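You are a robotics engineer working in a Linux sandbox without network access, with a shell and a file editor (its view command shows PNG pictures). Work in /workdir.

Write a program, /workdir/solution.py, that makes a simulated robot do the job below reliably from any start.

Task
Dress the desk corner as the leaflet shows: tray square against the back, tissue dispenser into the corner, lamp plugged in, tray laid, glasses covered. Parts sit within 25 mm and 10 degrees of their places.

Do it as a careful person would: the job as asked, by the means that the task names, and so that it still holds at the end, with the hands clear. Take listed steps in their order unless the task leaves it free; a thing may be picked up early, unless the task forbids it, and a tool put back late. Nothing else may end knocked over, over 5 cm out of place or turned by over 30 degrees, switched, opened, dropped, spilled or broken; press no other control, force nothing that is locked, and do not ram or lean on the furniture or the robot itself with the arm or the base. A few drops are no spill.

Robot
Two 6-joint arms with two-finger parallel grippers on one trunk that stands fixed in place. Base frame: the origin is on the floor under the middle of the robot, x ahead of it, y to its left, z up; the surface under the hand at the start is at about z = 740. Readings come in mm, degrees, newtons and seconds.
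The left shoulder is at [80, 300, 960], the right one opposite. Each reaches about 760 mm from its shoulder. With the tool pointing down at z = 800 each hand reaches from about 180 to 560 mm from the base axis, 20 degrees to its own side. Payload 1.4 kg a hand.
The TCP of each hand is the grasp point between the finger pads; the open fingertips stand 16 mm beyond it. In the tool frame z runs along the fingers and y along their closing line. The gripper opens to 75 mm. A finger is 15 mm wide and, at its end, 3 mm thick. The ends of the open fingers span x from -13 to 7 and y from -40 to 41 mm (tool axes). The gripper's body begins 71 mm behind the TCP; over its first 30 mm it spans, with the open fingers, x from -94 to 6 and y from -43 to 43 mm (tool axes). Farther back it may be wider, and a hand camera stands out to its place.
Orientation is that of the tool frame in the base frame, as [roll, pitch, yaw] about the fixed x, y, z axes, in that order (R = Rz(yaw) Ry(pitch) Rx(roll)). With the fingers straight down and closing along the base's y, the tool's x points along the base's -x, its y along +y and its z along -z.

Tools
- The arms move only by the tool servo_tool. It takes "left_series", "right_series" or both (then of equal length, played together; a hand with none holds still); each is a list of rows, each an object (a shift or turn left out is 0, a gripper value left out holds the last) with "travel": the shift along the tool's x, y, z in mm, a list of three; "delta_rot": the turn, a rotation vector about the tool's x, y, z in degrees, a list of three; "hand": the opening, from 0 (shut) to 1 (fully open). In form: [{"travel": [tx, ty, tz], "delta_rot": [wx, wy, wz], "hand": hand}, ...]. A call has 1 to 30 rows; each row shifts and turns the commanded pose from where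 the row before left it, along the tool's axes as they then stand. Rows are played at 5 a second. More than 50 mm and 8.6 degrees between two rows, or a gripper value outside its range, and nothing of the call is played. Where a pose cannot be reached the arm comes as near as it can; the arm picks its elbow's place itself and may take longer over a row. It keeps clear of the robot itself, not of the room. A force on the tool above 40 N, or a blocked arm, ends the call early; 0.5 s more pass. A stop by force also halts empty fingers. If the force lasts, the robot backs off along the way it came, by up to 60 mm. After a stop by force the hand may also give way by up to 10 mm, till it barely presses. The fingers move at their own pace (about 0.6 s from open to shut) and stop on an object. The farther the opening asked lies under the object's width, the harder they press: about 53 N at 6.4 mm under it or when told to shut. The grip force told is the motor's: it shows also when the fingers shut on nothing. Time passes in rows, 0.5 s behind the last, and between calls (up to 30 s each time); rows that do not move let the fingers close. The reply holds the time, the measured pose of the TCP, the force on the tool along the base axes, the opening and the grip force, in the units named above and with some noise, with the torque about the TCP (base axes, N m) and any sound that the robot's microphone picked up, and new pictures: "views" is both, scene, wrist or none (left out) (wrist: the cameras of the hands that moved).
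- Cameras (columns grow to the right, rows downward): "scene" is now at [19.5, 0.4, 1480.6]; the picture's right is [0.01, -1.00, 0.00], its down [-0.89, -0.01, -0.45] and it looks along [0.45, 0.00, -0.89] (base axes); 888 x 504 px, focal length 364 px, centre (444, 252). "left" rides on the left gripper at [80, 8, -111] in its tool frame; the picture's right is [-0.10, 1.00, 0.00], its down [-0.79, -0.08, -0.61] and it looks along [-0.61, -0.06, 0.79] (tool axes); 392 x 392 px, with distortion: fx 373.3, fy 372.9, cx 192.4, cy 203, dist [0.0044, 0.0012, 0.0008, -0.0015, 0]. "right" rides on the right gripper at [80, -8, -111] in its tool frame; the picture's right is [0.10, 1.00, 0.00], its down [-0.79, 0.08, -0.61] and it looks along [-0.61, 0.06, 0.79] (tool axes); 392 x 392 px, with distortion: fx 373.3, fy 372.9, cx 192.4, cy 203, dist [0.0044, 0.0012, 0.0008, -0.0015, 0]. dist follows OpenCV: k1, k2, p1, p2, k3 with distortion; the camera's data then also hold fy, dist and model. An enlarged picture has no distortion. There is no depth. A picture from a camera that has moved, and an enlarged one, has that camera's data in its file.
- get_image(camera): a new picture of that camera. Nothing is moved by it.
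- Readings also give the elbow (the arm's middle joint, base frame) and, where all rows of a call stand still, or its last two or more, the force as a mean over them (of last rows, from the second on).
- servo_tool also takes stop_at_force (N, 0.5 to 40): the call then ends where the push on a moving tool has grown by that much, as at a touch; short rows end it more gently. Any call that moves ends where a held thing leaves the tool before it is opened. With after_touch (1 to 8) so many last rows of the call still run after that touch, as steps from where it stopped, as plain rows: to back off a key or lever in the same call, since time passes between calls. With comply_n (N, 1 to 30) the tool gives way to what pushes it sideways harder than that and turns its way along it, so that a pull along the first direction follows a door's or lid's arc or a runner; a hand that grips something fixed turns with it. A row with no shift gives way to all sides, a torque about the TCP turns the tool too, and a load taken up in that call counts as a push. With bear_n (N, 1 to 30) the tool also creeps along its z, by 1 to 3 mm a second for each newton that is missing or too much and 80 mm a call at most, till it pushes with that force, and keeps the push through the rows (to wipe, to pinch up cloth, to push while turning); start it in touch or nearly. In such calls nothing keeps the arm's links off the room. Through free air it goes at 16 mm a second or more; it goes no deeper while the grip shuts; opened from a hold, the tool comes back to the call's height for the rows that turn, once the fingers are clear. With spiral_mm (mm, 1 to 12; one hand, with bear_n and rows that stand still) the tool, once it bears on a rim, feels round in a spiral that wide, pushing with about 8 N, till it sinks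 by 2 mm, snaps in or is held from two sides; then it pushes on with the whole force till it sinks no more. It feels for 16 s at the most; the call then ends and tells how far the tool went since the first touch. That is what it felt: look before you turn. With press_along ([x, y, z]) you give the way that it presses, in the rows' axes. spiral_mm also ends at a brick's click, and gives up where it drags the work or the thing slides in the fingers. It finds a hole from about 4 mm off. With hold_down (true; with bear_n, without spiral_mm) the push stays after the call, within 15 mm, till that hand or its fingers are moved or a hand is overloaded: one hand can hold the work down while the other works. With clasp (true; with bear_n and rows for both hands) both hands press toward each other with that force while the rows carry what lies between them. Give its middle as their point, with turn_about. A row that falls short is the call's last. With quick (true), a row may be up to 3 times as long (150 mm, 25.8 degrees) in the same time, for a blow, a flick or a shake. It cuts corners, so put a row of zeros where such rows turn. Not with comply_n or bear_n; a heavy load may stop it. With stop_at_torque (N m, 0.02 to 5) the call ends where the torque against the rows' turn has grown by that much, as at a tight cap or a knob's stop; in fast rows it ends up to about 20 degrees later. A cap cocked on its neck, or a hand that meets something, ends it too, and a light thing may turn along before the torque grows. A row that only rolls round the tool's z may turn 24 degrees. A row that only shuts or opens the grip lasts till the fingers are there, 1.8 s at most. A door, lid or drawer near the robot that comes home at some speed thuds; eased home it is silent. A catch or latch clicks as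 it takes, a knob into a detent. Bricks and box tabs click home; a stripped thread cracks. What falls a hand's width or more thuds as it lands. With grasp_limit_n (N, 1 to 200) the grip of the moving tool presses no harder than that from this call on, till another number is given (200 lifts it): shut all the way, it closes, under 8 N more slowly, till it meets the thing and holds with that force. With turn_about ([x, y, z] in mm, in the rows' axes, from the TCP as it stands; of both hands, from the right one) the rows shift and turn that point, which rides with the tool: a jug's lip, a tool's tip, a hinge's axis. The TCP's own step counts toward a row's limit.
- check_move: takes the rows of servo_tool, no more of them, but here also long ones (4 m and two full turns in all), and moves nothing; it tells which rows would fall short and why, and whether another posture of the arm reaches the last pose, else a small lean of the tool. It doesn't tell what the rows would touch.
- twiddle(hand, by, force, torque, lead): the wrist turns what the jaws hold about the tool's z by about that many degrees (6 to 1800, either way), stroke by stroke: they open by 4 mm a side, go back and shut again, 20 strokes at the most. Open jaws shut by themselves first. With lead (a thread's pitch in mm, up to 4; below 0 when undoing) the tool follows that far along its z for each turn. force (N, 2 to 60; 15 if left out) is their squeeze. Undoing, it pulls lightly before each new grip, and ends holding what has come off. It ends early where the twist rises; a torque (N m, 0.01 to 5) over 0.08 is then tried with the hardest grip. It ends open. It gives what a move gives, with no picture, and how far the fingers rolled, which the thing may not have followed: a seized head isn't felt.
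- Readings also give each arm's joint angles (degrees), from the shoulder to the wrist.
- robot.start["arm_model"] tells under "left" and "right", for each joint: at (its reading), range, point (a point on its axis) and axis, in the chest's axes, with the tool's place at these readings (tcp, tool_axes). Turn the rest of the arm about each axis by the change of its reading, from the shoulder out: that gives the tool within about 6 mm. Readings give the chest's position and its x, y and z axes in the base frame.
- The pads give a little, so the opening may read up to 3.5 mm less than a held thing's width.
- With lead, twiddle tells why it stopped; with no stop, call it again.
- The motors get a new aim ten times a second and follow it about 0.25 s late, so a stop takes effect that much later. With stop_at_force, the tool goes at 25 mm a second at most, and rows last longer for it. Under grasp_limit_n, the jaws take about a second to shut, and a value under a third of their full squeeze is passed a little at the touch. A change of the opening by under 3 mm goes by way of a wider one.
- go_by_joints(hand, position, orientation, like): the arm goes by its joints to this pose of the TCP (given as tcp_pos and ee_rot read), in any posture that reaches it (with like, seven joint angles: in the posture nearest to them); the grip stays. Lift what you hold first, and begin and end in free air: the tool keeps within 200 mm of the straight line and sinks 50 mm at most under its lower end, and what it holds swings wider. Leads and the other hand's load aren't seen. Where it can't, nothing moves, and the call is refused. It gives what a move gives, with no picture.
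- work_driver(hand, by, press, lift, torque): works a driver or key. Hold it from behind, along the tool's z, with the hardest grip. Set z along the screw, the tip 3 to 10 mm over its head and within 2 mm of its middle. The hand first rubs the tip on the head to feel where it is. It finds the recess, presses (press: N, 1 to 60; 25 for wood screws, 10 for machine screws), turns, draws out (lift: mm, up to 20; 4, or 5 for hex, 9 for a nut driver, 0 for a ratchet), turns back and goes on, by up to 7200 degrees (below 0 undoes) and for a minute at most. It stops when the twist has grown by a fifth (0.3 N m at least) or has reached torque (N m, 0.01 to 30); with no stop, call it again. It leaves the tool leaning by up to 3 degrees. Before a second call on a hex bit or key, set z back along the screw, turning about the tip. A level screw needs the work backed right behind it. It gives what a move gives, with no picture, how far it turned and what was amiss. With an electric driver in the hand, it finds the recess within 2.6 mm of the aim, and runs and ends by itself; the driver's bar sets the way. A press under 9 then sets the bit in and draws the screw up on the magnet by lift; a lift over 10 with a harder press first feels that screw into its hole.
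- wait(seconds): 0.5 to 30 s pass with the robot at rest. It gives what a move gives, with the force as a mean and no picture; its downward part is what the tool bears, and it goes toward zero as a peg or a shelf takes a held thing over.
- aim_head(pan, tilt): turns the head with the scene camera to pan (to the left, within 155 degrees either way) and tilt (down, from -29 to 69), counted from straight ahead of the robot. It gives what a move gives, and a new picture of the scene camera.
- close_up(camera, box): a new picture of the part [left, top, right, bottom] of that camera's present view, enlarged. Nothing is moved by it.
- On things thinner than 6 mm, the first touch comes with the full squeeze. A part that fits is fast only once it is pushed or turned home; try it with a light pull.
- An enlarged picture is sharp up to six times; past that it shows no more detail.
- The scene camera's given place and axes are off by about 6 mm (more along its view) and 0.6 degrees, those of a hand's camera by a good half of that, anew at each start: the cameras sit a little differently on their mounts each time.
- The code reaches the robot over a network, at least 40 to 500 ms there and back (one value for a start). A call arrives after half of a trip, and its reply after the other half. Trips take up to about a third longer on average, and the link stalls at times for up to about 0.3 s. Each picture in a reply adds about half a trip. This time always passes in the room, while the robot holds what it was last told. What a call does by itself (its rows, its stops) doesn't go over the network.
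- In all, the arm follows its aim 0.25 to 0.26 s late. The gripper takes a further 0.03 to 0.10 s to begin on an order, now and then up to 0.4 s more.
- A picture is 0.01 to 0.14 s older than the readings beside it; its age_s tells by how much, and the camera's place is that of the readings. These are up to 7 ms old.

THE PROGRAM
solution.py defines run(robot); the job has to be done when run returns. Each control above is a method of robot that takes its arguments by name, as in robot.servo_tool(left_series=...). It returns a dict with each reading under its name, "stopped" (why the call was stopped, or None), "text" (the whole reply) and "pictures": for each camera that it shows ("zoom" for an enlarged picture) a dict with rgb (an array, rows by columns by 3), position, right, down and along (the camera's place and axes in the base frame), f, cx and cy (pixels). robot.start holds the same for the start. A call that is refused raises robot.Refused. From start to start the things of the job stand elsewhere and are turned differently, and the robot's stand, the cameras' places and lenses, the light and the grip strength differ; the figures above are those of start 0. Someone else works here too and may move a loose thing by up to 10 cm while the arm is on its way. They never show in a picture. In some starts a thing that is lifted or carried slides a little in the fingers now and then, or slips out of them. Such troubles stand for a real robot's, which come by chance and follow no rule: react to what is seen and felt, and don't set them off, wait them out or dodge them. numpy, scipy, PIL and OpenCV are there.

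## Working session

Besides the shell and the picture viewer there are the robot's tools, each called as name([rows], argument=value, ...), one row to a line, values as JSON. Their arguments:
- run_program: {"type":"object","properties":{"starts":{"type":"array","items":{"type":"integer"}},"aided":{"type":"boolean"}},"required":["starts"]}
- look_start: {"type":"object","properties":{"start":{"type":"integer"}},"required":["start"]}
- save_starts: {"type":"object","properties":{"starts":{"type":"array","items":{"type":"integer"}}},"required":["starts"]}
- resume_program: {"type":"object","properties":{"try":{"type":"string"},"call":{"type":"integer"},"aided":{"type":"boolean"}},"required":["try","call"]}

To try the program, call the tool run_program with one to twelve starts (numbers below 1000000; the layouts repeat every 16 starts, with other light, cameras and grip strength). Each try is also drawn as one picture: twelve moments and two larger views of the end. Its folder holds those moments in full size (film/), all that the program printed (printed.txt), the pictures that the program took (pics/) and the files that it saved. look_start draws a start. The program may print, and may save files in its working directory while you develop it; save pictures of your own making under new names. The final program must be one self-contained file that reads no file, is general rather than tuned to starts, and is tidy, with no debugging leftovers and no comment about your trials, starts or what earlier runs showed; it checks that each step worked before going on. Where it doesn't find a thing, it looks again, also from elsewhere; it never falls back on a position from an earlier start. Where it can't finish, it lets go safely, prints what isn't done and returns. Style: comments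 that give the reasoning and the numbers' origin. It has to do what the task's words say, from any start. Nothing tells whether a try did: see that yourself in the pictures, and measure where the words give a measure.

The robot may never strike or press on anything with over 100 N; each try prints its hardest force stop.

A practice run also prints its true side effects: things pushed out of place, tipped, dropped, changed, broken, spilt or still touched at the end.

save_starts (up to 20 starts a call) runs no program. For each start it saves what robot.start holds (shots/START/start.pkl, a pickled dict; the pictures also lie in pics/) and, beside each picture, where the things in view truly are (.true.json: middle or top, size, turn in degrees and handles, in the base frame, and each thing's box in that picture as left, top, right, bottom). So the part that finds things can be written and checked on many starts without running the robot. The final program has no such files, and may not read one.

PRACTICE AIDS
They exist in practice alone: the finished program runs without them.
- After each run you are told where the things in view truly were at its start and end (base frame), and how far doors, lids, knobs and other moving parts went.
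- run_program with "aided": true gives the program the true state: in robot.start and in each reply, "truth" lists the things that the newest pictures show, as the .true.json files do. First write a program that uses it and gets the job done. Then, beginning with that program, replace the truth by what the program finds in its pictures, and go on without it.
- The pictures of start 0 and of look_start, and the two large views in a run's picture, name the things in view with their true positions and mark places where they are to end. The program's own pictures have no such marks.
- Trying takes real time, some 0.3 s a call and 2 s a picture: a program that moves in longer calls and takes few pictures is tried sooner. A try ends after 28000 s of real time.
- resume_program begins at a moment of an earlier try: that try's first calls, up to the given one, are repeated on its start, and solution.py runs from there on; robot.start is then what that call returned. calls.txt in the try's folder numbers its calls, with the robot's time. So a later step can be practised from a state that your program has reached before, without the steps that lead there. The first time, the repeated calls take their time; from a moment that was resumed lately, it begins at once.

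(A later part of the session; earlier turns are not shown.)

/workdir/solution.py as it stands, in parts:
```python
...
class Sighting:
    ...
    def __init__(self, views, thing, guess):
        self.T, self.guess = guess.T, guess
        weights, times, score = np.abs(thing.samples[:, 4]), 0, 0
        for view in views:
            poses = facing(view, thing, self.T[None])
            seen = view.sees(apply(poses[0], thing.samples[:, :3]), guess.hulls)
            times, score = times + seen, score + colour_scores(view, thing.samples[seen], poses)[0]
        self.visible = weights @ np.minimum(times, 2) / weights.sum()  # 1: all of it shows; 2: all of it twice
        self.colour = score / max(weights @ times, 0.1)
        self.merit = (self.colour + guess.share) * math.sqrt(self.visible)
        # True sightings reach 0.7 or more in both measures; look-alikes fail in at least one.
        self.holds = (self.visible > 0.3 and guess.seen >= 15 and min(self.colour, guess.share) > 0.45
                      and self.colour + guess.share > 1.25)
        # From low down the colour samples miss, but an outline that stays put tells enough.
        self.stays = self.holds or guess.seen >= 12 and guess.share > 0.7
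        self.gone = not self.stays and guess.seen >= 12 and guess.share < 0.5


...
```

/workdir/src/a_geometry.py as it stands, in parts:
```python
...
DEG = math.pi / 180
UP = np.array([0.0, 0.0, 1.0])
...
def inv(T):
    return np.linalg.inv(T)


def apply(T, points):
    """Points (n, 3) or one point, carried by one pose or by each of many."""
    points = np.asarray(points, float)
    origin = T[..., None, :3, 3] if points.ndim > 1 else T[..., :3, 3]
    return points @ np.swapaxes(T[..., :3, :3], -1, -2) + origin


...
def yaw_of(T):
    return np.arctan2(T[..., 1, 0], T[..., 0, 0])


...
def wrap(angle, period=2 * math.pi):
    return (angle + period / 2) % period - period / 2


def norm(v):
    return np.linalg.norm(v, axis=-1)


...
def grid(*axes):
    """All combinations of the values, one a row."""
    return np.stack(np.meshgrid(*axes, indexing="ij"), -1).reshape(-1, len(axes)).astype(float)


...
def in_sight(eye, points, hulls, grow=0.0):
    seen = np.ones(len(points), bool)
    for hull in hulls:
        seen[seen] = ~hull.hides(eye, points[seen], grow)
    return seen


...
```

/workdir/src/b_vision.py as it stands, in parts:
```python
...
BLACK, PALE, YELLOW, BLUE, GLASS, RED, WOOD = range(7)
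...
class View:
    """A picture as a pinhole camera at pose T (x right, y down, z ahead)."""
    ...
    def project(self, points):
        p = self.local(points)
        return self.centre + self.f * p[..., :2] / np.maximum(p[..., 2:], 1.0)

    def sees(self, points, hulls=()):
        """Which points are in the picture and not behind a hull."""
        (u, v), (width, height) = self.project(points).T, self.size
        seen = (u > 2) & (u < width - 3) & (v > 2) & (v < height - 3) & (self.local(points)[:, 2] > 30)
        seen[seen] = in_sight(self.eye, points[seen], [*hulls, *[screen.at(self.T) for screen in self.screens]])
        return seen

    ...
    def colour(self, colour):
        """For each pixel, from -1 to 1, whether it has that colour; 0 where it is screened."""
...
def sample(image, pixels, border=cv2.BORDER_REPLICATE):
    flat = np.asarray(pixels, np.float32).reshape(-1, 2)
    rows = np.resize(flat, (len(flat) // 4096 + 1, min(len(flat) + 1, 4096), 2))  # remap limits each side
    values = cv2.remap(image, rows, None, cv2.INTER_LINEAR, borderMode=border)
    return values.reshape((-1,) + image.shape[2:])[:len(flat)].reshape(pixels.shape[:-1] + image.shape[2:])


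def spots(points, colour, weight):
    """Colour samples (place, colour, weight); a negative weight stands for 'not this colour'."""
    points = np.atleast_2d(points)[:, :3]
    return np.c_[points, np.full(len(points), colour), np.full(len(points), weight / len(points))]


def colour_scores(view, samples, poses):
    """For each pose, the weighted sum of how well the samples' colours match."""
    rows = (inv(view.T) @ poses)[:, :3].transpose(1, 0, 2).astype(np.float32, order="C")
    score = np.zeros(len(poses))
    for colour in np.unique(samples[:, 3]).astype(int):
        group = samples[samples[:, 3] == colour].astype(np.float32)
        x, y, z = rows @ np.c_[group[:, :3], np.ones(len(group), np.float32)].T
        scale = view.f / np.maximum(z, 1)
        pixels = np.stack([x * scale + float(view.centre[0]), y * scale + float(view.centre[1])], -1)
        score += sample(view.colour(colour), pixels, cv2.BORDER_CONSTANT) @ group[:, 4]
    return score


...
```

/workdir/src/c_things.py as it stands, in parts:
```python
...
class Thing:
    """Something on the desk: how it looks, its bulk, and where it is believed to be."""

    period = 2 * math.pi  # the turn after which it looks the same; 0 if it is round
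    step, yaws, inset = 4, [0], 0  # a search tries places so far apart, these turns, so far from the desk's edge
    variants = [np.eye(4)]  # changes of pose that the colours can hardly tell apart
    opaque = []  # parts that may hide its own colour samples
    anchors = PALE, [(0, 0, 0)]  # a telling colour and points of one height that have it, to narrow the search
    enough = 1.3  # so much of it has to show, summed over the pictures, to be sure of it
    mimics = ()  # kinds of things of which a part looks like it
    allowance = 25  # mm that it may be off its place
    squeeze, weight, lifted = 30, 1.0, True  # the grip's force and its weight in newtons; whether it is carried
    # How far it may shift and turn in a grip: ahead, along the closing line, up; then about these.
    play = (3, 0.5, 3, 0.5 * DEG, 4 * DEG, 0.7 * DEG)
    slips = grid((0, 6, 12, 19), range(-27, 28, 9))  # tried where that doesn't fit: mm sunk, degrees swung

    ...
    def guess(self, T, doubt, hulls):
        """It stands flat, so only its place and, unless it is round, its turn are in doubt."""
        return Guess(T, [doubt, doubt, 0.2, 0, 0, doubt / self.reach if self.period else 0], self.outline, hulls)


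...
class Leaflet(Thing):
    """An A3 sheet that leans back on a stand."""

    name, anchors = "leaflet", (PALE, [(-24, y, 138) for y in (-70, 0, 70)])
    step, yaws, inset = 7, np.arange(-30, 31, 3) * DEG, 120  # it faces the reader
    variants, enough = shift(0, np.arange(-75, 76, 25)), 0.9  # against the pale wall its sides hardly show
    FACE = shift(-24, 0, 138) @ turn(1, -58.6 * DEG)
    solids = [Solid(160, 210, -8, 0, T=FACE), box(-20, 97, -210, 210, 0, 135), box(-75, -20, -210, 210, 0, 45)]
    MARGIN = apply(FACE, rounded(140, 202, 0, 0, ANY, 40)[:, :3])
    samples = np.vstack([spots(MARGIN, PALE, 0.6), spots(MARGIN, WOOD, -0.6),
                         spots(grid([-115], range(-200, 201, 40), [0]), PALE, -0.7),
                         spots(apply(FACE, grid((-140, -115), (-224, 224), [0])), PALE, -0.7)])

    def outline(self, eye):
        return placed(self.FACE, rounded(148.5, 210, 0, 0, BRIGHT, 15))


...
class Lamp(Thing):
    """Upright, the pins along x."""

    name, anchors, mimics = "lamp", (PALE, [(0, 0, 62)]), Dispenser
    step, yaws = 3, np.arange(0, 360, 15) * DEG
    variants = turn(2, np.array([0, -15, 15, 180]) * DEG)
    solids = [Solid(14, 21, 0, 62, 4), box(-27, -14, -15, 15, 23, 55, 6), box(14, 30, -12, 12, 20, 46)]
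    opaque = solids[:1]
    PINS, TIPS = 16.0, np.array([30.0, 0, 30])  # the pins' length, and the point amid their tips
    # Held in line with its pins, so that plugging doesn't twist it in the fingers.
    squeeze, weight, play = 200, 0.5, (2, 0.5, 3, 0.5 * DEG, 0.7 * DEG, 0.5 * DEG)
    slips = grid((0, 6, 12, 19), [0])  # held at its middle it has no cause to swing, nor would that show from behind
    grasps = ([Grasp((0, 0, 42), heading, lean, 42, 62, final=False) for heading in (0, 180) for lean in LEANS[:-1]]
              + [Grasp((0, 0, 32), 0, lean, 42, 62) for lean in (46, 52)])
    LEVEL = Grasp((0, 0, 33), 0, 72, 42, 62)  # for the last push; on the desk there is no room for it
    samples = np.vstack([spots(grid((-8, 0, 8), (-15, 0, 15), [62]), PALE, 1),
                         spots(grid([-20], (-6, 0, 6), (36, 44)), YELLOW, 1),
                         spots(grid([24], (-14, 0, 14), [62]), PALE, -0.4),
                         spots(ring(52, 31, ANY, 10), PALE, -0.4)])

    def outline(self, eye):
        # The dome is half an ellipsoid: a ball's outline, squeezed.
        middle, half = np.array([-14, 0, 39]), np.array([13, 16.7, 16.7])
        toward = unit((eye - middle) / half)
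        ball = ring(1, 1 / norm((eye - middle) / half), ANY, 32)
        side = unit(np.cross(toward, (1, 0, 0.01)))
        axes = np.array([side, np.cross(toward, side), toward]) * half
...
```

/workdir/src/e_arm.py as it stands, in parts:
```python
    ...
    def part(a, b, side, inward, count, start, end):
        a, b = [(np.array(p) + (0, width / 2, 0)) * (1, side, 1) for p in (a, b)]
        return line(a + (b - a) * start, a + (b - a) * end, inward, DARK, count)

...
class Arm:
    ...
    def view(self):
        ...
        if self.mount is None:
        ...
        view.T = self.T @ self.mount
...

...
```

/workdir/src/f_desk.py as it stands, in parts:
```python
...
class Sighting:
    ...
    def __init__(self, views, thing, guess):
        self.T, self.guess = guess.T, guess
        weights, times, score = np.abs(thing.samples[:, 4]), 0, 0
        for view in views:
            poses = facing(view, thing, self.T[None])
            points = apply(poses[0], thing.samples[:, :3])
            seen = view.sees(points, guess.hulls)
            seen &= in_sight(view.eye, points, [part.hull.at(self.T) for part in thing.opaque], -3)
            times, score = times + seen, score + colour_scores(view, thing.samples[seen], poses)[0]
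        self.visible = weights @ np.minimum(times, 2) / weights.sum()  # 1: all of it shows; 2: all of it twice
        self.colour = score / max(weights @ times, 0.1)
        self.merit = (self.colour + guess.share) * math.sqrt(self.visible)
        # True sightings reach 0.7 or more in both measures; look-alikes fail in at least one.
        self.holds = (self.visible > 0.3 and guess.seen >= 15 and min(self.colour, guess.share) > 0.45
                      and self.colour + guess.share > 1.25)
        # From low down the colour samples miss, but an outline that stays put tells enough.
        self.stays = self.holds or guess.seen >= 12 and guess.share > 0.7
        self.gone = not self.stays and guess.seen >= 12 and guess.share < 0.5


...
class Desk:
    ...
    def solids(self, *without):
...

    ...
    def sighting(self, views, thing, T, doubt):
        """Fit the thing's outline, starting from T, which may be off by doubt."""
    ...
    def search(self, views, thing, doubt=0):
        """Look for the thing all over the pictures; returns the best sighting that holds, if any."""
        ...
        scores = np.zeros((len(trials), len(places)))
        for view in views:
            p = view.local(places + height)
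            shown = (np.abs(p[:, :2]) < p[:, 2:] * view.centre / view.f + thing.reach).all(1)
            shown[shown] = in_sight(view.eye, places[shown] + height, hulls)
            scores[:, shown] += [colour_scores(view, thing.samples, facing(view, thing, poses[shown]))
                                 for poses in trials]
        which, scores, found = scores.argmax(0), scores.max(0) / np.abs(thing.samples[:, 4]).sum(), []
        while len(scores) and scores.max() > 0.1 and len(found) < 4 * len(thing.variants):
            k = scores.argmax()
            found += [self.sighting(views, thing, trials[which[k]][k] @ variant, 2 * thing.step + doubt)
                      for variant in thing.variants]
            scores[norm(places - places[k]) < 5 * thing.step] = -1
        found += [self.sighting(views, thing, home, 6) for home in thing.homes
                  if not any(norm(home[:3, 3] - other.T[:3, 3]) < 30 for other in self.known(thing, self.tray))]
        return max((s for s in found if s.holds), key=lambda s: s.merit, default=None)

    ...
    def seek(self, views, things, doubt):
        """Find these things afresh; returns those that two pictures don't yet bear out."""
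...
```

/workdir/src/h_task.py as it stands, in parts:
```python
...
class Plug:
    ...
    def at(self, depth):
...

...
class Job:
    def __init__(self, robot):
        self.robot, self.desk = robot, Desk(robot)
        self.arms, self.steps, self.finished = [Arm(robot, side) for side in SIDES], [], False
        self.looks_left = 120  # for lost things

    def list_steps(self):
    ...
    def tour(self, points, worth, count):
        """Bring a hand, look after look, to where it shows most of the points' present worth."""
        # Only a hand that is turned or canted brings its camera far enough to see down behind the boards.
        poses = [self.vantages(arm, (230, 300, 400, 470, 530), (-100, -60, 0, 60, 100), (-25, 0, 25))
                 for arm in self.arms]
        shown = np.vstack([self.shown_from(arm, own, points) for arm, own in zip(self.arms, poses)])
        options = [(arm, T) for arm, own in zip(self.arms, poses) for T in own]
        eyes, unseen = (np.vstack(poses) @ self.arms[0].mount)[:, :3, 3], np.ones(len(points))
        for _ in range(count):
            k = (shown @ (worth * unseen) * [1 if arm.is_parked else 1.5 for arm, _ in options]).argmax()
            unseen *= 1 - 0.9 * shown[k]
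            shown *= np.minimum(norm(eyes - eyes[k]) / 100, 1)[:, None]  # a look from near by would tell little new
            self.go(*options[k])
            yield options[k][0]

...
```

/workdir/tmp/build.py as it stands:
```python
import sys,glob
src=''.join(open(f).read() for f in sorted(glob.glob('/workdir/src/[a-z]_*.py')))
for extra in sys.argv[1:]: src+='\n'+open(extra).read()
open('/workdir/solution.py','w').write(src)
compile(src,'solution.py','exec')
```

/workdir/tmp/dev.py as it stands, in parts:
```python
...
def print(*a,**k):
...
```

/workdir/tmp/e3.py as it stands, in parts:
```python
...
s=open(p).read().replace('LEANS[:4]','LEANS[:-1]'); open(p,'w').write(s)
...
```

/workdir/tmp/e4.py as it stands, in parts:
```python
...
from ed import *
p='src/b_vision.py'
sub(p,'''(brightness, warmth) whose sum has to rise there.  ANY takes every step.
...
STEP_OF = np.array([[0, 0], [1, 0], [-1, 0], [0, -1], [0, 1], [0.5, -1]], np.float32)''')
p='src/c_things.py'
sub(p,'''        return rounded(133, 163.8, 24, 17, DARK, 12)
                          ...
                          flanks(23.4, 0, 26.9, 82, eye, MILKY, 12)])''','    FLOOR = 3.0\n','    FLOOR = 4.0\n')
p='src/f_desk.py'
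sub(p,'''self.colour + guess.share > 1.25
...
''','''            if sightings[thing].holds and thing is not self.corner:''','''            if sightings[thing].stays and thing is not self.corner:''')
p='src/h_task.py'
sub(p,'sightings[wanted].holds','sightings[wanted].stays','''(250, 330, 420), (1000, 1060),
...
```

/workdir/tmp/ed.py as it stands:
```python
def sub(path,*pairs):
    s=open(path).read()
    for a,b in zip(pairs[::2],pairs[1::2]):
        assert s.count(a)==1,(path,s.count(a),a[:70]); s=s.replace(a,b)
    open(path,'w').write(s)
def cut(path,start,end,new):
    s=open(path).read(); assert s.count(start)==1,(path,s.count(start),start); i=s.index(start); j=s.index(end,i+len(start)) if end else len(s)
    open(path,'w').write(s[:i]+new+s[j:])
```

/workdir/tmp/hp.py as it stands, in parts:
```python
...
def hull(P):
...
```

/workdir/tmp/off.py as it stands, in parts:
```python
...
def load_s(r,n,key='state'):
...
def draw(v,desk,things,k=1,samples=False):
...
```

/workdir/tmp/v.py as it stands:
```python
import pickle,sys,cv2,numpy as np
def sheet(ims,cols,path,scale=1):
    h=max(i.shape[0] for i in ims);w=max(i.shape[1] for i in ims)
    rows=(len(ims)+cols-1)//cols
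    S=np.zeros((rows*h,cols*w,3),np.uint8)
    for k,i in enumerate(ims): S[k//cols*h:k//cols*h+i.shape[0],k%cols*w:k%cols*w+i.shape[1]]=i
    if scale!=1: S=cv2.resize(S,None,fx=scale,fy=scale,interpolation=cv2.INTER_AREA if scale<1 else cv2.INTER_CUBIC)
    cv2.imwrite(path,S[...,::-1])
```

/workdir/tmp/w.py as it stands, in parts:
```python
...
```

```bash
cd /workdir; cat > tmp/p.py <<'E'
from ed import *
sub('src/c_things.py',
'''    opaque = []  # parts that may hide its own colour samples
''','',
'''    opaque = solids[:1]
''','',
'''spots(grid([-20], (-6, 0, 6), (36, 44)), YELLOW, 1),''','''spots(grid([-20], (-6, 0, 6), (36, 44)), YELLOW, 1, (-1, 0, 0.3)),''')
sub('src/f_desk.py',
'''            points = apply(poses[0], thing.samples[:, :3])
            seen = view.sees(points, guess.hulls)
            seen &= in_sight(view.eye, points, [part.hull.at(self.T) for part in thing.opaque], -3)
''','''            seen = view.sees(apply(poses[0], thing.samples[:, :3]), guess.hulls)
            seen &= thing.samples[:, 5:] @ apply(inv(poses[0]), view.eye) >= 0
''')
sub('src/b_vision.py',
'''def spots(points, colour, weight):
    """Colour samples (place, colour, weight); a negative weight stands for 'not this colour'."""
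    points = np.atleast_2d(points)[:, :3]
    return np.c_[points, np.full(len(points), colour), np.full(len(points), weight / len(points))]
''','''def spots(points, colour, weight, side=(0, 0, 0)):
    """Colour samples (place, colour, weight, the side they show from); a negative weight means 'not this colour'."""
    points = np.atleast_2d(points)[:, :3]
    return np.c_[points, np.tile([colour, weight / len(points), *side], (len(points), 1))]
''',
'''    score = np.zeros(len(poses))
''','''    score, eyes = np.zeros(len(poses)), -np.einsum("ipj,ip->pj", rows[..., :3], rows[..., 3])
''',
'''        score += sample(view.colour(colour), pixels, cv2.BORDER_CONSTANT) @ group[:, 4]
''','''        matches = sample(view.colour(colour), pixels, cv2.BORDER_CONSTANT)
        score += (matches * (eyes @ group[:, 5:].T >= 0)) @ group[:, 4]
''')
E
PYTHONPATH=tmp python3 tmp/p.py; cd tmp; python3 w.py | tail -18 | head -6; cat tsurvey.py | head -40; ls ../runs | awk -F_ '{print $1}' | uniq -c | tail -22 | tr '\n' ' '
```

```text
[ 30.56 -42.07  31.     1.    -0.04   0.     0.     0.  ] -1.0
[ 49.45 -16.07  31.     1.    -0.04   0.     0.     0.  ] -1.0
[215. 412.] -15 -> [215. 420.] -15 0.92 0.87 0.63 True
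[215. 412.] -30 -> [215. 420.] -15 0.92 0.87 0.63 True
[215. 412.] 0 -> [215. 420.] -15 0.92 0.87 0.63 True
[215. 412.] 165 -> [215. 420.] 166 0.40 0.81 0.89 False
import sys,pickle,time,glob;sys.path.insert(0,'tmp')
from v import *
exec(''.join(open(f).read() for f in sorted(glob.glob('src/[a-f]_*.py'))))
np.set_printoptions(linewidth=200,suppress=True,precision=1)
cams=pickle.load(open('tmp/cams.pkl','rb'))
NAMES={'tray':'guest tray','tissue dispenser':'tissue dispenser','bottle':'mini water bottle','lamp':'plug-in lamp','cover':'glass cover','remote':'television handset','tumbler':'small tumbler'}
class Fake:
    def __init__(s,L):
        s.p=[r for t,r in L if t=='scene'][0]['pictures']['scene']; p=s.p
        s.big=cv2.resize(p['rgb'],None,fx=2,fy=2,interpolation=cv2.INTER_CUBIC)
        for t,r in L:
            if t=='tile':
                z=r['pictures']['zoom']; k=2*p['f']/z['f']; A=np.array([[k,0,2*p['cx']-.5-k*(z['cx']-.5)],[0,k,2*p['cy']-.5-k*(z['cy']-.5)]])
                cv2.warpAffine(z['rgb'],A,(1776,1008),s.big,cv2.INTER_LINEAR,cv2.BORDER_TRANSPARENT)
    def get_image(s,camera): return {'pictures':{'scene':s.p}}
    def close_up(s,camera,box):
        l,t=int(box[0]*2),int(box[1]*2); p=s.p
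        return {'pictures':{'zoom':dict(p,rgb=s.big[t:t+504,l:l+888].copy(),f=2*p['f'],cx=2*p['cx']-l,cy=2*p['cy']-t)}}
def draw(v,things,desk):
    im=v.rgb.copy()
    for t in things:
        for u in v.project(t.guess(t.T,1,desk.hulls(t)).edges_in(v)[:,:3]): cv2.circle(im,(int(u[0]*16),int(u[1]*16)),16,(255,0,0),-1,cv2.LINE_AA,4)
    return im
if __name__=='__main__':
  ims=[];stat={}
  old=Desk.search
  def search(self,view,thing):
    r=old(self,view,thing); tr=[T for n,T in C['things'] if n==NAMES.get(thing.name)]
    for c in self.candidates:
        good=any(norm(T[:2,3]-c.T[:2,3])<12 for T in tr) if tr else c is r
        if (good and c is r) or not good and thing.name not in('desk corner'): stat.setdefault((thing.name,good),[]).append((round(c.colour,2),round(float(c.guess.share),2),round(c.visible,2)))
    return r
  Desk.search=search
  for s in map(int,sys.argv[1:]):
    L=pickle.load(open(f'data/log{s}.pkl','rb')); C=cams[s]; d=Desk(Fake(L)); t0=time.time(); v=d.survey(); out=[]
    for t in d.loose:
        if t.T is None: out.append(t.name+' MISSING'); continue
        tr=[T@(turn(2,np.pi/2) if t.name=='tray' else shift(-1.6) if t.name=='lamp' else np.eye(4)) for n,T in C['things'] if n==NAMES[t.name]]
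        if not tr: out.append(t.name+'?'+str(t.T[:2,3])); continue
        T=min(tr,key=lambda T:norm(T[:2,3]-t.T[:2,3])); out.append('%s%.0f,%.0f'%(t.name[:2],*(t.T-T)[:2,3])+(',%.0f'%(wrap(yaw_of(t.T)-yaw_of(T),t.period)/DEG) if t.period else ''))
      2 021       6 022       1 023      10 024       1 025       1 026       4 027       2 028       3 029       1 030       8 031       1 032       1 033       1 034       1 035       6 036      12 037       2 038       3 046       8 047      10 048       7 049 
```

```bash
cd /workdir; cat > tmp/p.py <<'E'
from ed import *
sub('src/c_things.py',
'''                         spots(grid([24], (-14, 0, 14), [62]), PALE, -0.4),
''','''                         spots(grid([18], (-8, 8), (36, 48)), YELLOW, -0.4, (1, 0, -0.3)),
                         spots(grid([24], (-14, 0, 14), [62]), PALE, -0.4),
''')
E
PYTHONPATH=tmp python3 tmp/p.py; cd tmp; cat > thead.py <<'E'
from off import *
from multiprocessing import Pool
def one(f):
    run=f.split('/')[-2]; n=int(f[-7:-4]); out=[]
    for paint in (0,1):
        d,v,G=load_s(run,n,'after'); ref=[(t,t.T) for t in [d.leaflet]+d.loose]
        if paint:
            if d.lamp.T is None: continue
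            px=v.project(apply(d.lamp.T,d.lamp.skin)); m=np.zeros(v.rgb.shape[:2],np.uint8); cv2.fillConvexPoly(m,cv2.convexHull(px.astype(np.int32)),255); m=cv2.dilate(m,np.ones((9,9),np.uint8))
            T=v.T; w=v.wood; v=View(dict(rgb=cv2.inpaint(v.rgb,m,3,cv2.INPAINT_TELEA),f=G['f'],cx=G['centre'][0]+.5,cy=G['centre'][1]+.5,position=T[:3,3],right=T[:3,0],down=T[:3,1],along=T[:3,2])); v.wood=w
        t0=time.process_time()
        d.seek([v],[d.leaflet]+d.loose,1)
        if paint:
            if d.lamp.T is not None: out.append('FALSE LAMP %s'%d.lamp.T[:2,3])
            continue
        out.append('%.1fs'%(time.process_time()-t0))
        for t,T in ref:
            same=[U for u,U in ref if u.name==t.name and U is not None]
            if t.T is None: out.append(t.name+(' MISSING' if T is not None else ' (none)'))
            elif not same: out.append(t.name+' NEW %s'%t.T[:2,3])
            else:
                U=min(same,key=lambda U:norm((U-t.T)[:3,3])); e=norm((U-t.T)[:3,3]); a=abs(wrap(yaw_of(U)-yaw_of(t.T),t.period))/DEG if t.period else 0
                if e>(4 if t is not d.leaflet else 15) or a>6: out.append('%s off %.0f %.0fd'%(t.name,e,a))
    return run+' '+' '.join(out)
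if __name__=='__main__':
    fs=[sorted(glob.glob(r+'/s*.pkl'))[0] for p in sys.argv[1:] for r in sorted(glob.glob('/workdir/runs/%s_*'%p)) if glob.glob(r+'/s*.pkl')]
    with Pool(4) as P:
        for r in P.map(one,fs): print(r)
E
nproc; time OMP_NUM_THREADS=1 python3 thead.py 027 029 031 036 037
```

```text
2
027_start11 4.0s
027_start13 4.4s remote NEW [578.12 601.71] FALSE LAMP [ 245.9  -162.14]
027_start4 4.0s remote (none) FALSE LAMP [ 201.11 -183.19]
027_start9 3.8s lamp off 750 172d cover MISSING remote (none) FALSE LAMP [ 289.32 -170.58]
029_start13 4.1s remote NEW [579.29 601.98] FALSE LAMP [ 246.8  -163.83]
029_start4 4.3s remote (none)
029_start9 3.6s lamp NEW [ 291.8  -162.59] cover MISSING remote (none)
031_start16 3.7s
031_start17 4.0s remote MISSING FALSE LAMP [ 258.26 -195.54]
031_start18 4.0s
031_start19 4.6s
031_start20 3.2s remote (none)
031_start21 3.6s FALSE LAMP [ 295.48 -254.69]
031_start22 2.4s
031_start23 4.2s FALSE LAMP [ 308.81 -289.23]
036_start22 3.3s
036_start23 3.8s FALSE LAMP [ 308.73 -290.52]
036_start24 2.9s FALSE LAMP [ 368.57 -315.3 ]
036_start25 3.2s lamp off 749 160d cover MISSING remote (none) FALSE LAMP [ 292.06 -162.04]
036_start26 3.5s remote (none) FALSE LAMP [ 338.45 -243.53]
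036_start27 2.7s FALSE LAMP [ 212.55 -247.14]
037_start29 3.7s FALSE LAMP [ 210.53 -240.91]
037_start30 3.8s lamp off 2 9d
037_start31 3.2s FALSE LAMP [ 339.26 -236.91]
037_start32 3.3s
037_start33 3.1s remote (none)
037_start34 3.5s leaflet off 85 0d FALSE LAMP [ 629.26 -297.67]
037_start35 3.5s FALSE LAMP [ 606.47 -392.36]
037_start36 3.7s remote (none) FALSE LAMP [ 201.45 -183.17]
037_start37 3.5s
037_start38 3.7s
037_start39 3.0s FALSE LAMP [ 309.43 -289.58]
real	2m1.293s
user	3m46.981s
sys	0m6.657s
```

```bash
cd /workdir; cat > tmp/p.py <<'E'
from ed import *
sub('src/f_desk.py',
'''        # From low down the colour samples miss''','''        self.telling = times[thing.samples[:, 4] * norm(thing.samples[:, 5:]) > 0].all()  # its marked side showed
        # From low down the colour samples miss''',
'''            found += [self.sighting(views, thing, trials[which[k]][k] @ variant, 2 * thing.step + doubt)
                      for variant in thing.variants]
''','''            found.append(max((self.sighting(views, thing, trials[which[k]][k] @ variant, 2 * thing.step + doubt)
                              for variant in thing.variants), key=lambda s: s.merit + s.holds))
''',
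'len(found) < 4 * len(thing.variants)','len(found) < 4',
'for s in found if s.holds)','for s in found if s.holds and s.telling)')
sub('src/h_task.py',
'''        eyes, unseen =''','''        shown *= self.chance.uniform(0.6, 1, (len(shown), 1))  # so that no tour repeats one that was in vain
        eyes, unseen =''',
'''        self.looks_left = 120  # for lost things
''','''        self.looks_left, self.chance = 120, np.random.default_rng(0)  # for seeking lost things
''')
E
PYTHONPATH=tmp python3 tmp/p.py; cd tmp; sed -i 's/Pool(4)/Pool(2)/' thead.py; time OMP_NUM_THREADS=1 python3 thead.py 027 029 031 036 037 | grep -v 's$' | grep -v 's remote (none)$'; python3 - <<'E'
from off import *
f=sorted(glob.glob('/workdir/runs/037_start34/s*.pkl'))[0]; d,v,G=load_s('037_start34',int(f[-7:-4]),'after'); print(d.leaflet.T[:2,3],[x['centre'] for x in G['truth'] if 'leaf' in x['name']]); d.seek([v],[d.leaflet],1); print(d.leaflet.T[:2,3])
E
```

```text
027_start11 3.6s lamp MISSING
027_start13 3.1s remote NEW [578.12 601.71]
027_start9 2.8s lamp MISSING remote (none)
029_start13 3.7s remote NEW [579.29 601.98]
029_start9 3.4s lamp (none) remote (none)
031_start17 3.4s remote MISSING
036_start25 3.4s lamp MISSING remote (none)
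036_start27 3.0s lamp MISSING
037_start30 3.5s lamp off 2 9d
037_start34 2.9s leaflet off 85 0d
[ 759.14 -429.81] []
[ 755.69 -514.97]
real	1m46.774s
user	3m20.475s
sys	0m4.567s
```

```bash
cd /workdir/tmp; cat > w.py <<'E'
from off import *
ims=[]
for run,name in (('036_start27','lamp'),('036_start25','lamp'),('031_start17','remote'),('037_start34','leaflet')):
    f=sorted(glob.glob('/workdir/runs/%s/s*.pkl'%run))[0]; d,v,G=load_s(run,int(f[-7:-4]),'after'); t=getattr(d,name); T=t.T
    s=d.sighting([v],t,T,3); print(run,T[:2,3],yaw_of(T)/DEG,'%.2f %.2f %.2f'%(s.colour,s.guess.share,s.visible),s.holds,s.telling,apply(inv(T),v.eye))
    im=draw(v,d,[t],3 if name!='leaflet' else 1,True); u=(v.project(T[:3,3]+30*UP)*(3 if name!='leaflet' else 1)).astype(int); im=np.pad(im,((200,200),(200,200),(0,0))); ims.append(im[u[1]:u[1]+400,u[0]:u[0]+400])
    if name=='leaflet':
        t.T=None; s=d.search([v],t); t.T=s.T; print('%.2f %.2f %.2f'%(s.colour,s.guess.share,s.visible)); im=np.pad(draw(v,d,[t],1,True),((200,200),(200,200),(0,0)));ims.append(im[u[1]:u[1]+400,u[0]:u[0]+400])
sheet(ims,3,'a.png',1)
E
python3 w.py
```

```text
036_start27 [217.85 463.74] -25.386187784021768 1.00 0.97 0.51 True False [  14.5  -504.38  745.7 ]
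036_start25 [240.97 578.02] -17.95532759386221 1.00 0.90 0.28 False False [ -33.02 -619.17  748.85]
031_start17 [490.72 544.59] -169.88245264672076 0.60 1.00 0.02 False True [560.61 453.9  745.59]
037_start34 [ 759.14 -429.81] -1.4875801845247887 0.82 0.96 0.67 True True [-738.65  405.31  741.44]
0.80 0.51 0.77
```

View /workdir/tmp/a.png

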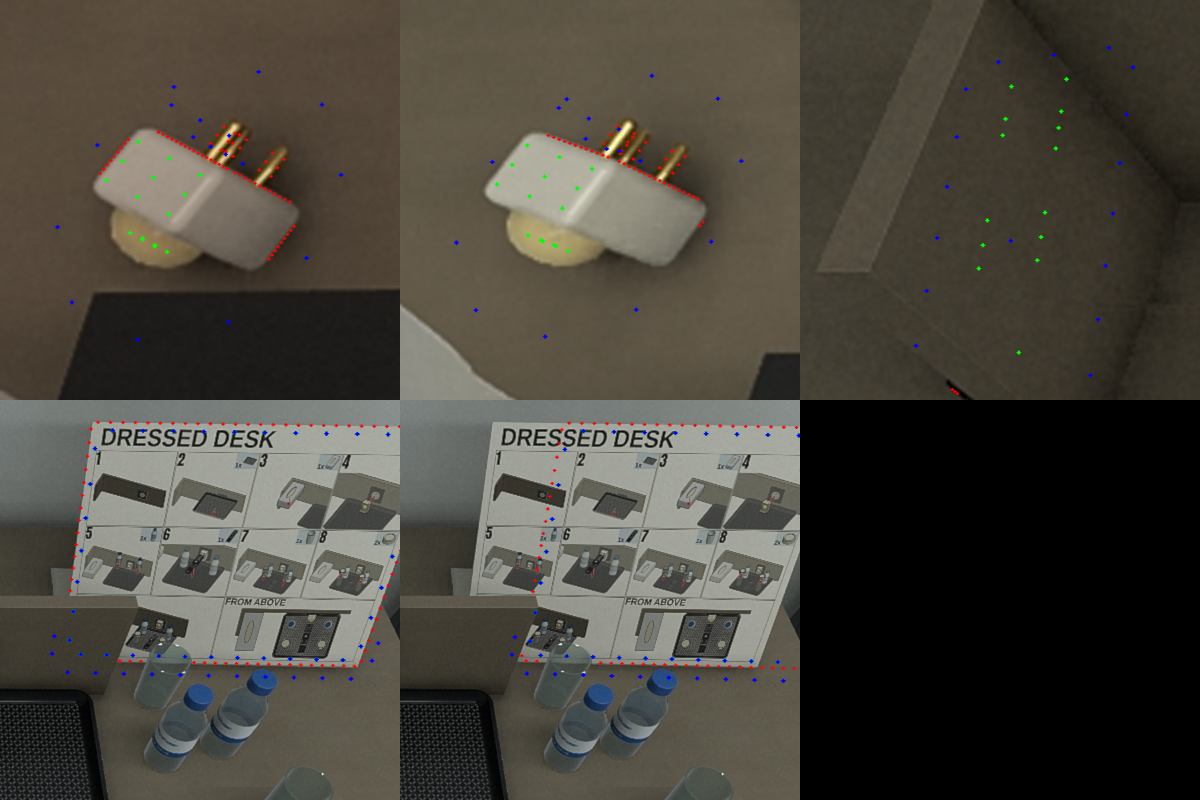

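```bash
cd /workdir; cat > tmp/p.py <<'E'
from ed import *
sub('src/f_desk.py',
'''        weights, times, score = np.abs(thing.samples[:, 4]), 0, 0
''','''        weights, times, score, faced = np.abs(thing.samples[:, 4]), 0, 0, False
''',
'''            seen = view.sees(apply(poses[0], thing.samples[:, :3]), guess.hulls)
            seen &= thing.samples[:, 5:] @ apply(inv(poses[0]), view.eye) >= 0
''','''            faces = thing.samples[:, 5:] @ apply(inv(poses[0]), view.eye) >= 0
            seen, faced = faces & view.sees(apply(poses[0], thing.samples[:, :3]), guess.hulls), faced | faces
''',
'''times[thing.samples[:, 4] * norm(thing.samples[:, 5:]) > 0].all()  # its marked side showed''','''faced[thing.samples[:, 4] > 0].all()  # it was seen from the side that tells it from others''')
sub('src/c_things.py','np.arange(-75, 76, 25)','np.arange(-140, 141, 28)')
E
PYTHONPATH=tmp python3 tmp/p.py; cd tmp; time OMP_NUM_THREADS=1 python3 thead.py 024 027 029 031 036 037 | grep -v 's$' | grep -v 's remote (none)$'; cd ..; python3 tmp/build.py tmp/dev.py
```

```text
024_start13 3.5s leaflet NEW [ 692.94 -259.24] remote NEW [578.14 601.72]
024_start14 2.8s leaflet NEW [ 670.19 -389.35] remote NEW [462.1  454.33]
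024_start15 3.8s remote NEW [512.76 482.99]
024_start4 3.6s leaflet NEW [ 691.25 -193.71] remote (none)
024_start8 4.1s leaflet NEW [ 757.33 -340.36]
024_start9 3.1s lamp MISSING remote (none)
027_start13 3.2s remote NEW [578.12 601.71]
027_start9 3.4s lamp MISSING remote (none)
029_start13 3.4s remote NEW [579.29 601.98]
029_start9 3.5s lamp (none) remote (none)
031_start17 3.4s remote MISSING
036_start25 3.5s lamp MISSING remote (none)
037_start30 4.0s lamp off 2 9d
real	2m50.260s
user	4m53.784s
sys	0m5.880s
```

run_program(starts=[28,42,49], aided=true)

```text
start 28: the program ran to its end; ended at 1194 s after 433 calls; force stops 0; side effects: none; picture: runs/050_start28/film.png
truly, at the start (base frame, mm): guest tray middle [413.0, -7.0, 749.0], turned -96.0 degrees; tissue dispenser middle [394.0, 272.0, 769.0], turned -10.0 degrees; mini water bottle middle [489.0, -287.0, 808.0], turned 166.0 degrees; small tumbler middle [474.0, -362.0, 781.0], turned 5.0 degrees; glass cover middle [367.0, -246.0, 748.0], turned 9.0 degrees; mini water bottle middle [442.0, -434.0, 808.0], turned -83.0 degrees; small tumbler middle [280.0, -456.0, 781.0], turned 41.0 degrees; glass cover middle [369.0, -339.0, 748.0], turned -75.0 degrees; television handset middle [509.0, 489.0, 749.0], turned -46.0 degrees; plug-in lamp middle [270.0, 421.0, 771.0], turned -58.0 degrees
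truly, at the end (base frame, mm): guest tray middle [426.0, -11.0, 749.0], turned -90.0 degrees; tissue dispenser middle [446.0, 325.0, 769.0], turned 0.0 degrees; mini water bottle middle [500.0, 96.0, 812.0], turned 150.0 degrees; small tumbler middle [384.0, 93.0, 785.0], turned 80.0 degrees; glass cover middle [381.0, -116.0, 820.0], turned 24.0 degrees; mini water bottle middle [499.0, -115.0, 812.0], turned -114.0 degrees; small tumbler middle [381.0, -116.0, 785.0], turned 101.0 degrees; glass cover middle [383.0, 93.0, 820.0], turned 16.0 degrees; television handset middle [412.0, -8.0, 753.0], turned -90.0 degrees; plug-in lamp middle [537.0, -11.0, 825.0], turned -89.0 degrees
The desk corner is dressed.
calls 433 cpu 133

start 42: the program ran to its end; ended at 1030 s after 415 calls; force stops 0; side effects: none; picture: runs/050_start42/film.png
truly, at the start (base frame, mm): guest tray middle [412.0, 54.0, 749.0], turned -93.0 degrees; tissue dispenser middle [367.0, 330.0, 769.0], turned 172.0 degrees; mini water bottle middle [485.0, -287.0, 808.0], turned -25.0 degrees; small tumbler middle [519.0, -420.0, 781.0], turned -9.0 degrees; mini water bottle middle [381.0, -426.0, 808.0], turned -75.0 degrees; small tumbler middle [294.0, -431.0, 781.0], turned 17.0 degrees; glass cover middle [358.0, -249.0, 748.0], turned -179.0 degrees; television handset middle [550.0, 539.0, 749.0], turned 88.0 degrees; plug-in lamp middle [338.0, 495.0, 771.0], turned -52.0 degrees
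truly, at the end (base frame, mm): guest tray middle [426.0, 40.0, 749.0], turned -90.0 degrees; tissue dispenser middle [446.0, 376.0, 769.0], turned 180.0 degrees; mini water bottle middle [499.0, -64.0, 812.0], turned -27.0 degrees; small tumbler middle [383.0, 144.0, 785.0], turned 64.0 degrees; glass cover middle [379.0, -64.0, 820.0], turned 139.0 degrees; mini water bottle middle [498.0, 145.0, 812.0], turned -32.0 degrees; small tumbler middle [379.0, -64.0, 785.0], turned 106.0 degrees; glass cover middle [383.0, 142.0, 820.0], turned -15.0 degrees; television handset middle [411.0, 41.0, 753.0], turned -90.0 degrees; plug-in lamp middle [538.0, 40.0, 825.0], turned -90.0 degrees
The desk corner is dressed.
calls 415 cpu 114

start 49: the program ran to its end; ended at 1221 s after 468 calls; force stops 0; side effects: none; picture: runs/050_start49/film.png
truly, at the start (base frame, mm): guest tray middle [329.0, 82.0, 749.0], turned 77.0 degrees; tissue dispenser middle [328.0, 354.0, 769.0], turned 174.0 degrees; mini water bottle middle [547.0, -167.0, 808.0], turned -162.0 degrees; small tumbler middle [484.0, -360.0, 781.0], turned -23.0 degrees; glass cover middle [264.0, -205.0, 748.0], turned 120.0 degrees; mini water bottle middle [456.0, -213.0, 808.0], turned 37.0 degrees; small tumbler middle [358.0, -207.0, 781.0], turned -69.0 degrees; glass cover middle [347.0, -339.0, 748.0], turned 10.0 degrees; leaflet middle [730.0, -298.0, 873.0], turned -91.0 degrees
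truly, at the end (base frame, mm): guest tray middle [376.0, 89.0, 749.0], turned 90.0 degrees; tissue dispenser middle [396.0, 426.0, 769.0], turned 180.0 degrees; mini water bottle middle [448.0, -12.0, 812.0], turned 137.0 degrees; small tumbler middle [330.0, -14.0, 785.0], turned 66.0 degrees; glass cover middle [333.0, 195.0, 820.0], turned 14.0 degrees; mini water bottle middle [449.0, 193.0, 812.0], turned 81.0 degrees; small tumbler middle [332.0, 196.0, 785.0], turned -25.0 degrees; glass cover middle [330.0, -15.0, 820.0], turned 106.0 degrees; television handset middle [360.0, 90.0, 753.0], turned -91.0 degrees; plug-in lamp middle [488.0, 90.0, 825.0], turned -91.0 degrees
the cover is not where it was
The desk corner is dressed.
calls 468 cpu 113
```

View /workdir/runs/050_start49/film.png

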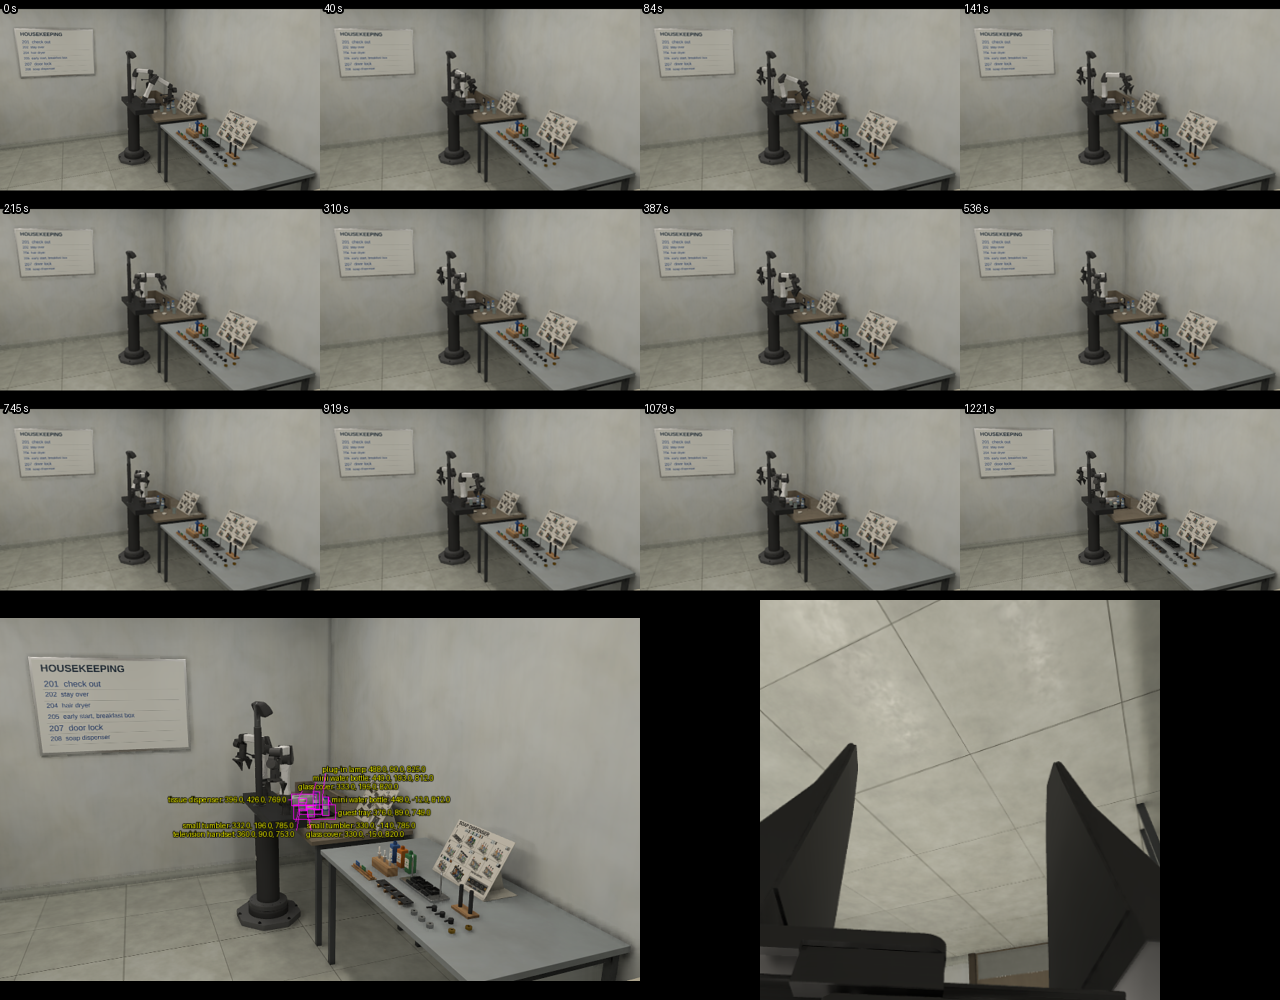

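```bash
cd /workdir; cp -r src tmp/src_bak_050; grep -n -B12 -A14 "not where" runs/050_start49/dev.txt | cut -c1-230; for r in 28 42 49; do grep -c "seek" runs/050_start$r/dev.txt; grep "DEV move" runs/050_start$r/dev.txt | wc -l; done
```

```text
142-#387 g084 l [ 256. -202.  805.] d [-0.3 -0.2  0.1] [-0.  0. -0.] n70 sh0.89 u0.4 cov:0.9/0.9/1.0(-10,0,1)
143-#390 DEV took cover 59.5 [-0.1  0.3  0.1]
144-#392 g085 l [ 256. -202.  791.] d [0.3 0.1 0.3] [-0.   0.   0.1]  *cov:0.9/1.0/0.9(-8,0,-1)
145-#396 g086 l [327. 195. 861.] d [-0.4  0.1  0.5] [-0.1 -0.1  0.1] n120 sh0.79 u1.0 *cov:0.5/0.9/0.9(-6,3,-0) tra:1.0/1.0/0.2(1,0,0,-1d) bot:0.3/1.0/0.2(-5,1,1) rem:0.7/0.6/0.6(-7,-2,1,0d)
146-#398 g087 l [329. 194. 851.] d [-0.6 -0.3 -0.2] [-0.  -0.1  0. ] n129 sh0.81 u1.8 *cov:0.6/0.9/0.9(-5,1,-0) tra:1.0/1.0/0.2(1,0,0,-1d) bot:0.5/1.0/0.1(-5,1,1) rem:0.6/0.6/0.6(-6,0,0,-0d) tum:0.0/1.0/0.3(-5,-0,0)
147-#400 g088 l [328. 193. 850.] d [-0.2  0.  -0. ] [ 0.1 -0.1 -0. ] n122 sh0.83 u0.8 *cov:0.5/0.9/0.9(-5,1,-0) tra:1.0/1.0/0.2(1,0,0,-1d) bot:0.4/1.0/0.1(-5,1,1) rem:0.7/0.6/0.6(-6,0,0,-0d) tum:0.4/1.0/0.2(-5,-0,0)
148-#403 DEV put cover [ 1.2  0.3  0.7  0.  -0.1 -0. ]
149-#407 g089 l [321. 209. 926.] d [-1.1  0.   1.2] [ 0.1 -0.3  0.1] n270 sh0.82 u2.5 tra:1.0/0.8/0.3(1,0,0,-1d) bot:0.6/0.9/0.1(-5,1,1) cov:1.0/0.9/1.0(-5,1,-1) rem:0.4/0.6/0.9X(-6,0,0,-0d) tum:0.9/1.0/0.5(-5,1,0) tum:0.7/1.0/0.2
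150-#410 DEV move right cover 3.5 [322.5 -14.8 810.5] True 2
151-#413 g090 r [ 302. -329.  851.] d [0.6 0.3 0.8] [-0.1  0.2 -0. ] n70 sh0.99 u1.2 cov:1.0/1.0/1.0(-12,0,1)
152-#415 g091 r [ 317. -334.  805.] d [-0.1 -0.1 -0. ] [ 0. -0. -0.] n70 sh0.00 u0.1 cov:0.0/0.0/1.0X(21,-83,1)
153-#415 seek 1 0.1s cov?(-11,-1,1)
154:#415 the cover is not where it was
155-#424 g092 l [ 324. -159. 1007.] d [-0.7 -0.7  0.3] [0.  0.1 0.1] n70 sh0.87 u0.2 cov:1.0/0.9/1.0(-10,-0,1)
156-#427 DEV move right cover 3.7 [322.5 -14.8 810.5] True 1
157-#431 g093 r [ 290. -261.  854.] d [-0.7 -0.1  0.6] [0. 0. 0.] n70 sh0.94 u0.9 cov:1.0/0.9/1.0(-11,-0,1)
158-#433 g094 r [ 297. -258.  805.] d [-0.1 -0.2  0.4] [0.  0.1 0. ] n70 sh0.97 u0.7 cov:1.0/1.0/1.0(-11,-0,1)
159-#435 DEV took cover 59.2 [-0.1 -0.4  0.2]
160-#437 g095 r [ 308. -256.  792.] d [-0.  0.  0.] [-0. -0.  0.]  *cov:0.9/1.0/0.9(-11,-1,-0 tilt1)
161-#440 g096 r [322. -13. 860.] d [-0.6  0.   0.2] [-0.  -0.2  0.2] n93 sh0.85 u1.2 *cov:0.9/1.0/0.9(-8,0,-0) tra:1.0/0.9/0.2(1,0,0,-1d) bot:1.0/0.9/0.1(-8,-2,0) rem:0.9/0.7/0.3(-6,-0,0,-0d) tum:0.6/1.0/0.1(-8,-1,-0)
162-#442 g097 r [323. -13. 850.] d [-0.   0.1  0.2] [ 0.  -0.1  0.1] n83 sh0.80 u0.6 *cov:0.9/1.0/0.9(-8,-0,0) tra:1.0/0.9/0.2(1,0,0,-1d) bot:0.6/0.8/0.0(-8,-2,0) rem:0.8/0.7/0.3(-6,-0,0,-0d)
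163-#446 g098 r [323. -12. 848.] d [-0.1  0.1 -0.3] [ 0.  -0.1 -0. ] n83 sh0.84 u1.3 *cov:0.9/1.0/0.9(-7,-1,0) tra:0.9/0.8/0.2(1,0,0,-1d) bot:0.0/0.9/0.0(-8,-2,0) rem:0.9/0.8/0.3(-5,-1,0,-1d)
164-#452 DEV put cover [-0.5 -0.2  1.   0.2  0.1 -0.2]
165-#456 g099 r [329. -46. 919.] d [-0.6  0.6  1.1] [ 0.  -0.3 -0.1] n259 sh0.87 u2.0 tra:1.0/0.9/0.3(0,-1,0,-1d) bot:1.0/0.9/0.3(-8,-2,0) cov:1.0/0.9/1.0(-8,0,-1) rem:0.8/0.7/0.4(-6,-1,0,-0d) tum:0.7/0.9/0.3(-5,1,0) tum:0.5/1.0/0
166-#462 g100 r [ 290. -109. 1011.] d [ 0.6 -0.  -0.2] [0.2 0.2 0.1] n634 sh0.90 u1.1 des:0.8/1.0/0.3 tra:1.0/1.0/0.4(1,-0,0,-1d) tis:0.6/0.9/0.6(-2,2,0,-1d) bot:0.9/1.0/0.3(-5,1,1) bot:1.0/1.0/0.8(-7,-1,0) lam:1.0/1.0/0.7(-6,-2,-
167-#465 g101 r [324. 160. 950.] d [ 0.2 -0.4 -0.9] [0.  0.2 0.1] n310 sh0.92 u1.4 des:0.9/1.0/0.5 bot:1.0/1.0/0.7(-5,-0,1) bot:0.6/1.0/0.3(-8,-1,0) lam:0.9/0.9/0.7(-6,-1,-0,-0d tilt91) rem:0.8/0.6/0.6(-6,-0,0,-0d)
168-#468 The desk corner is dressed.
14
10
14
10
12
11
```

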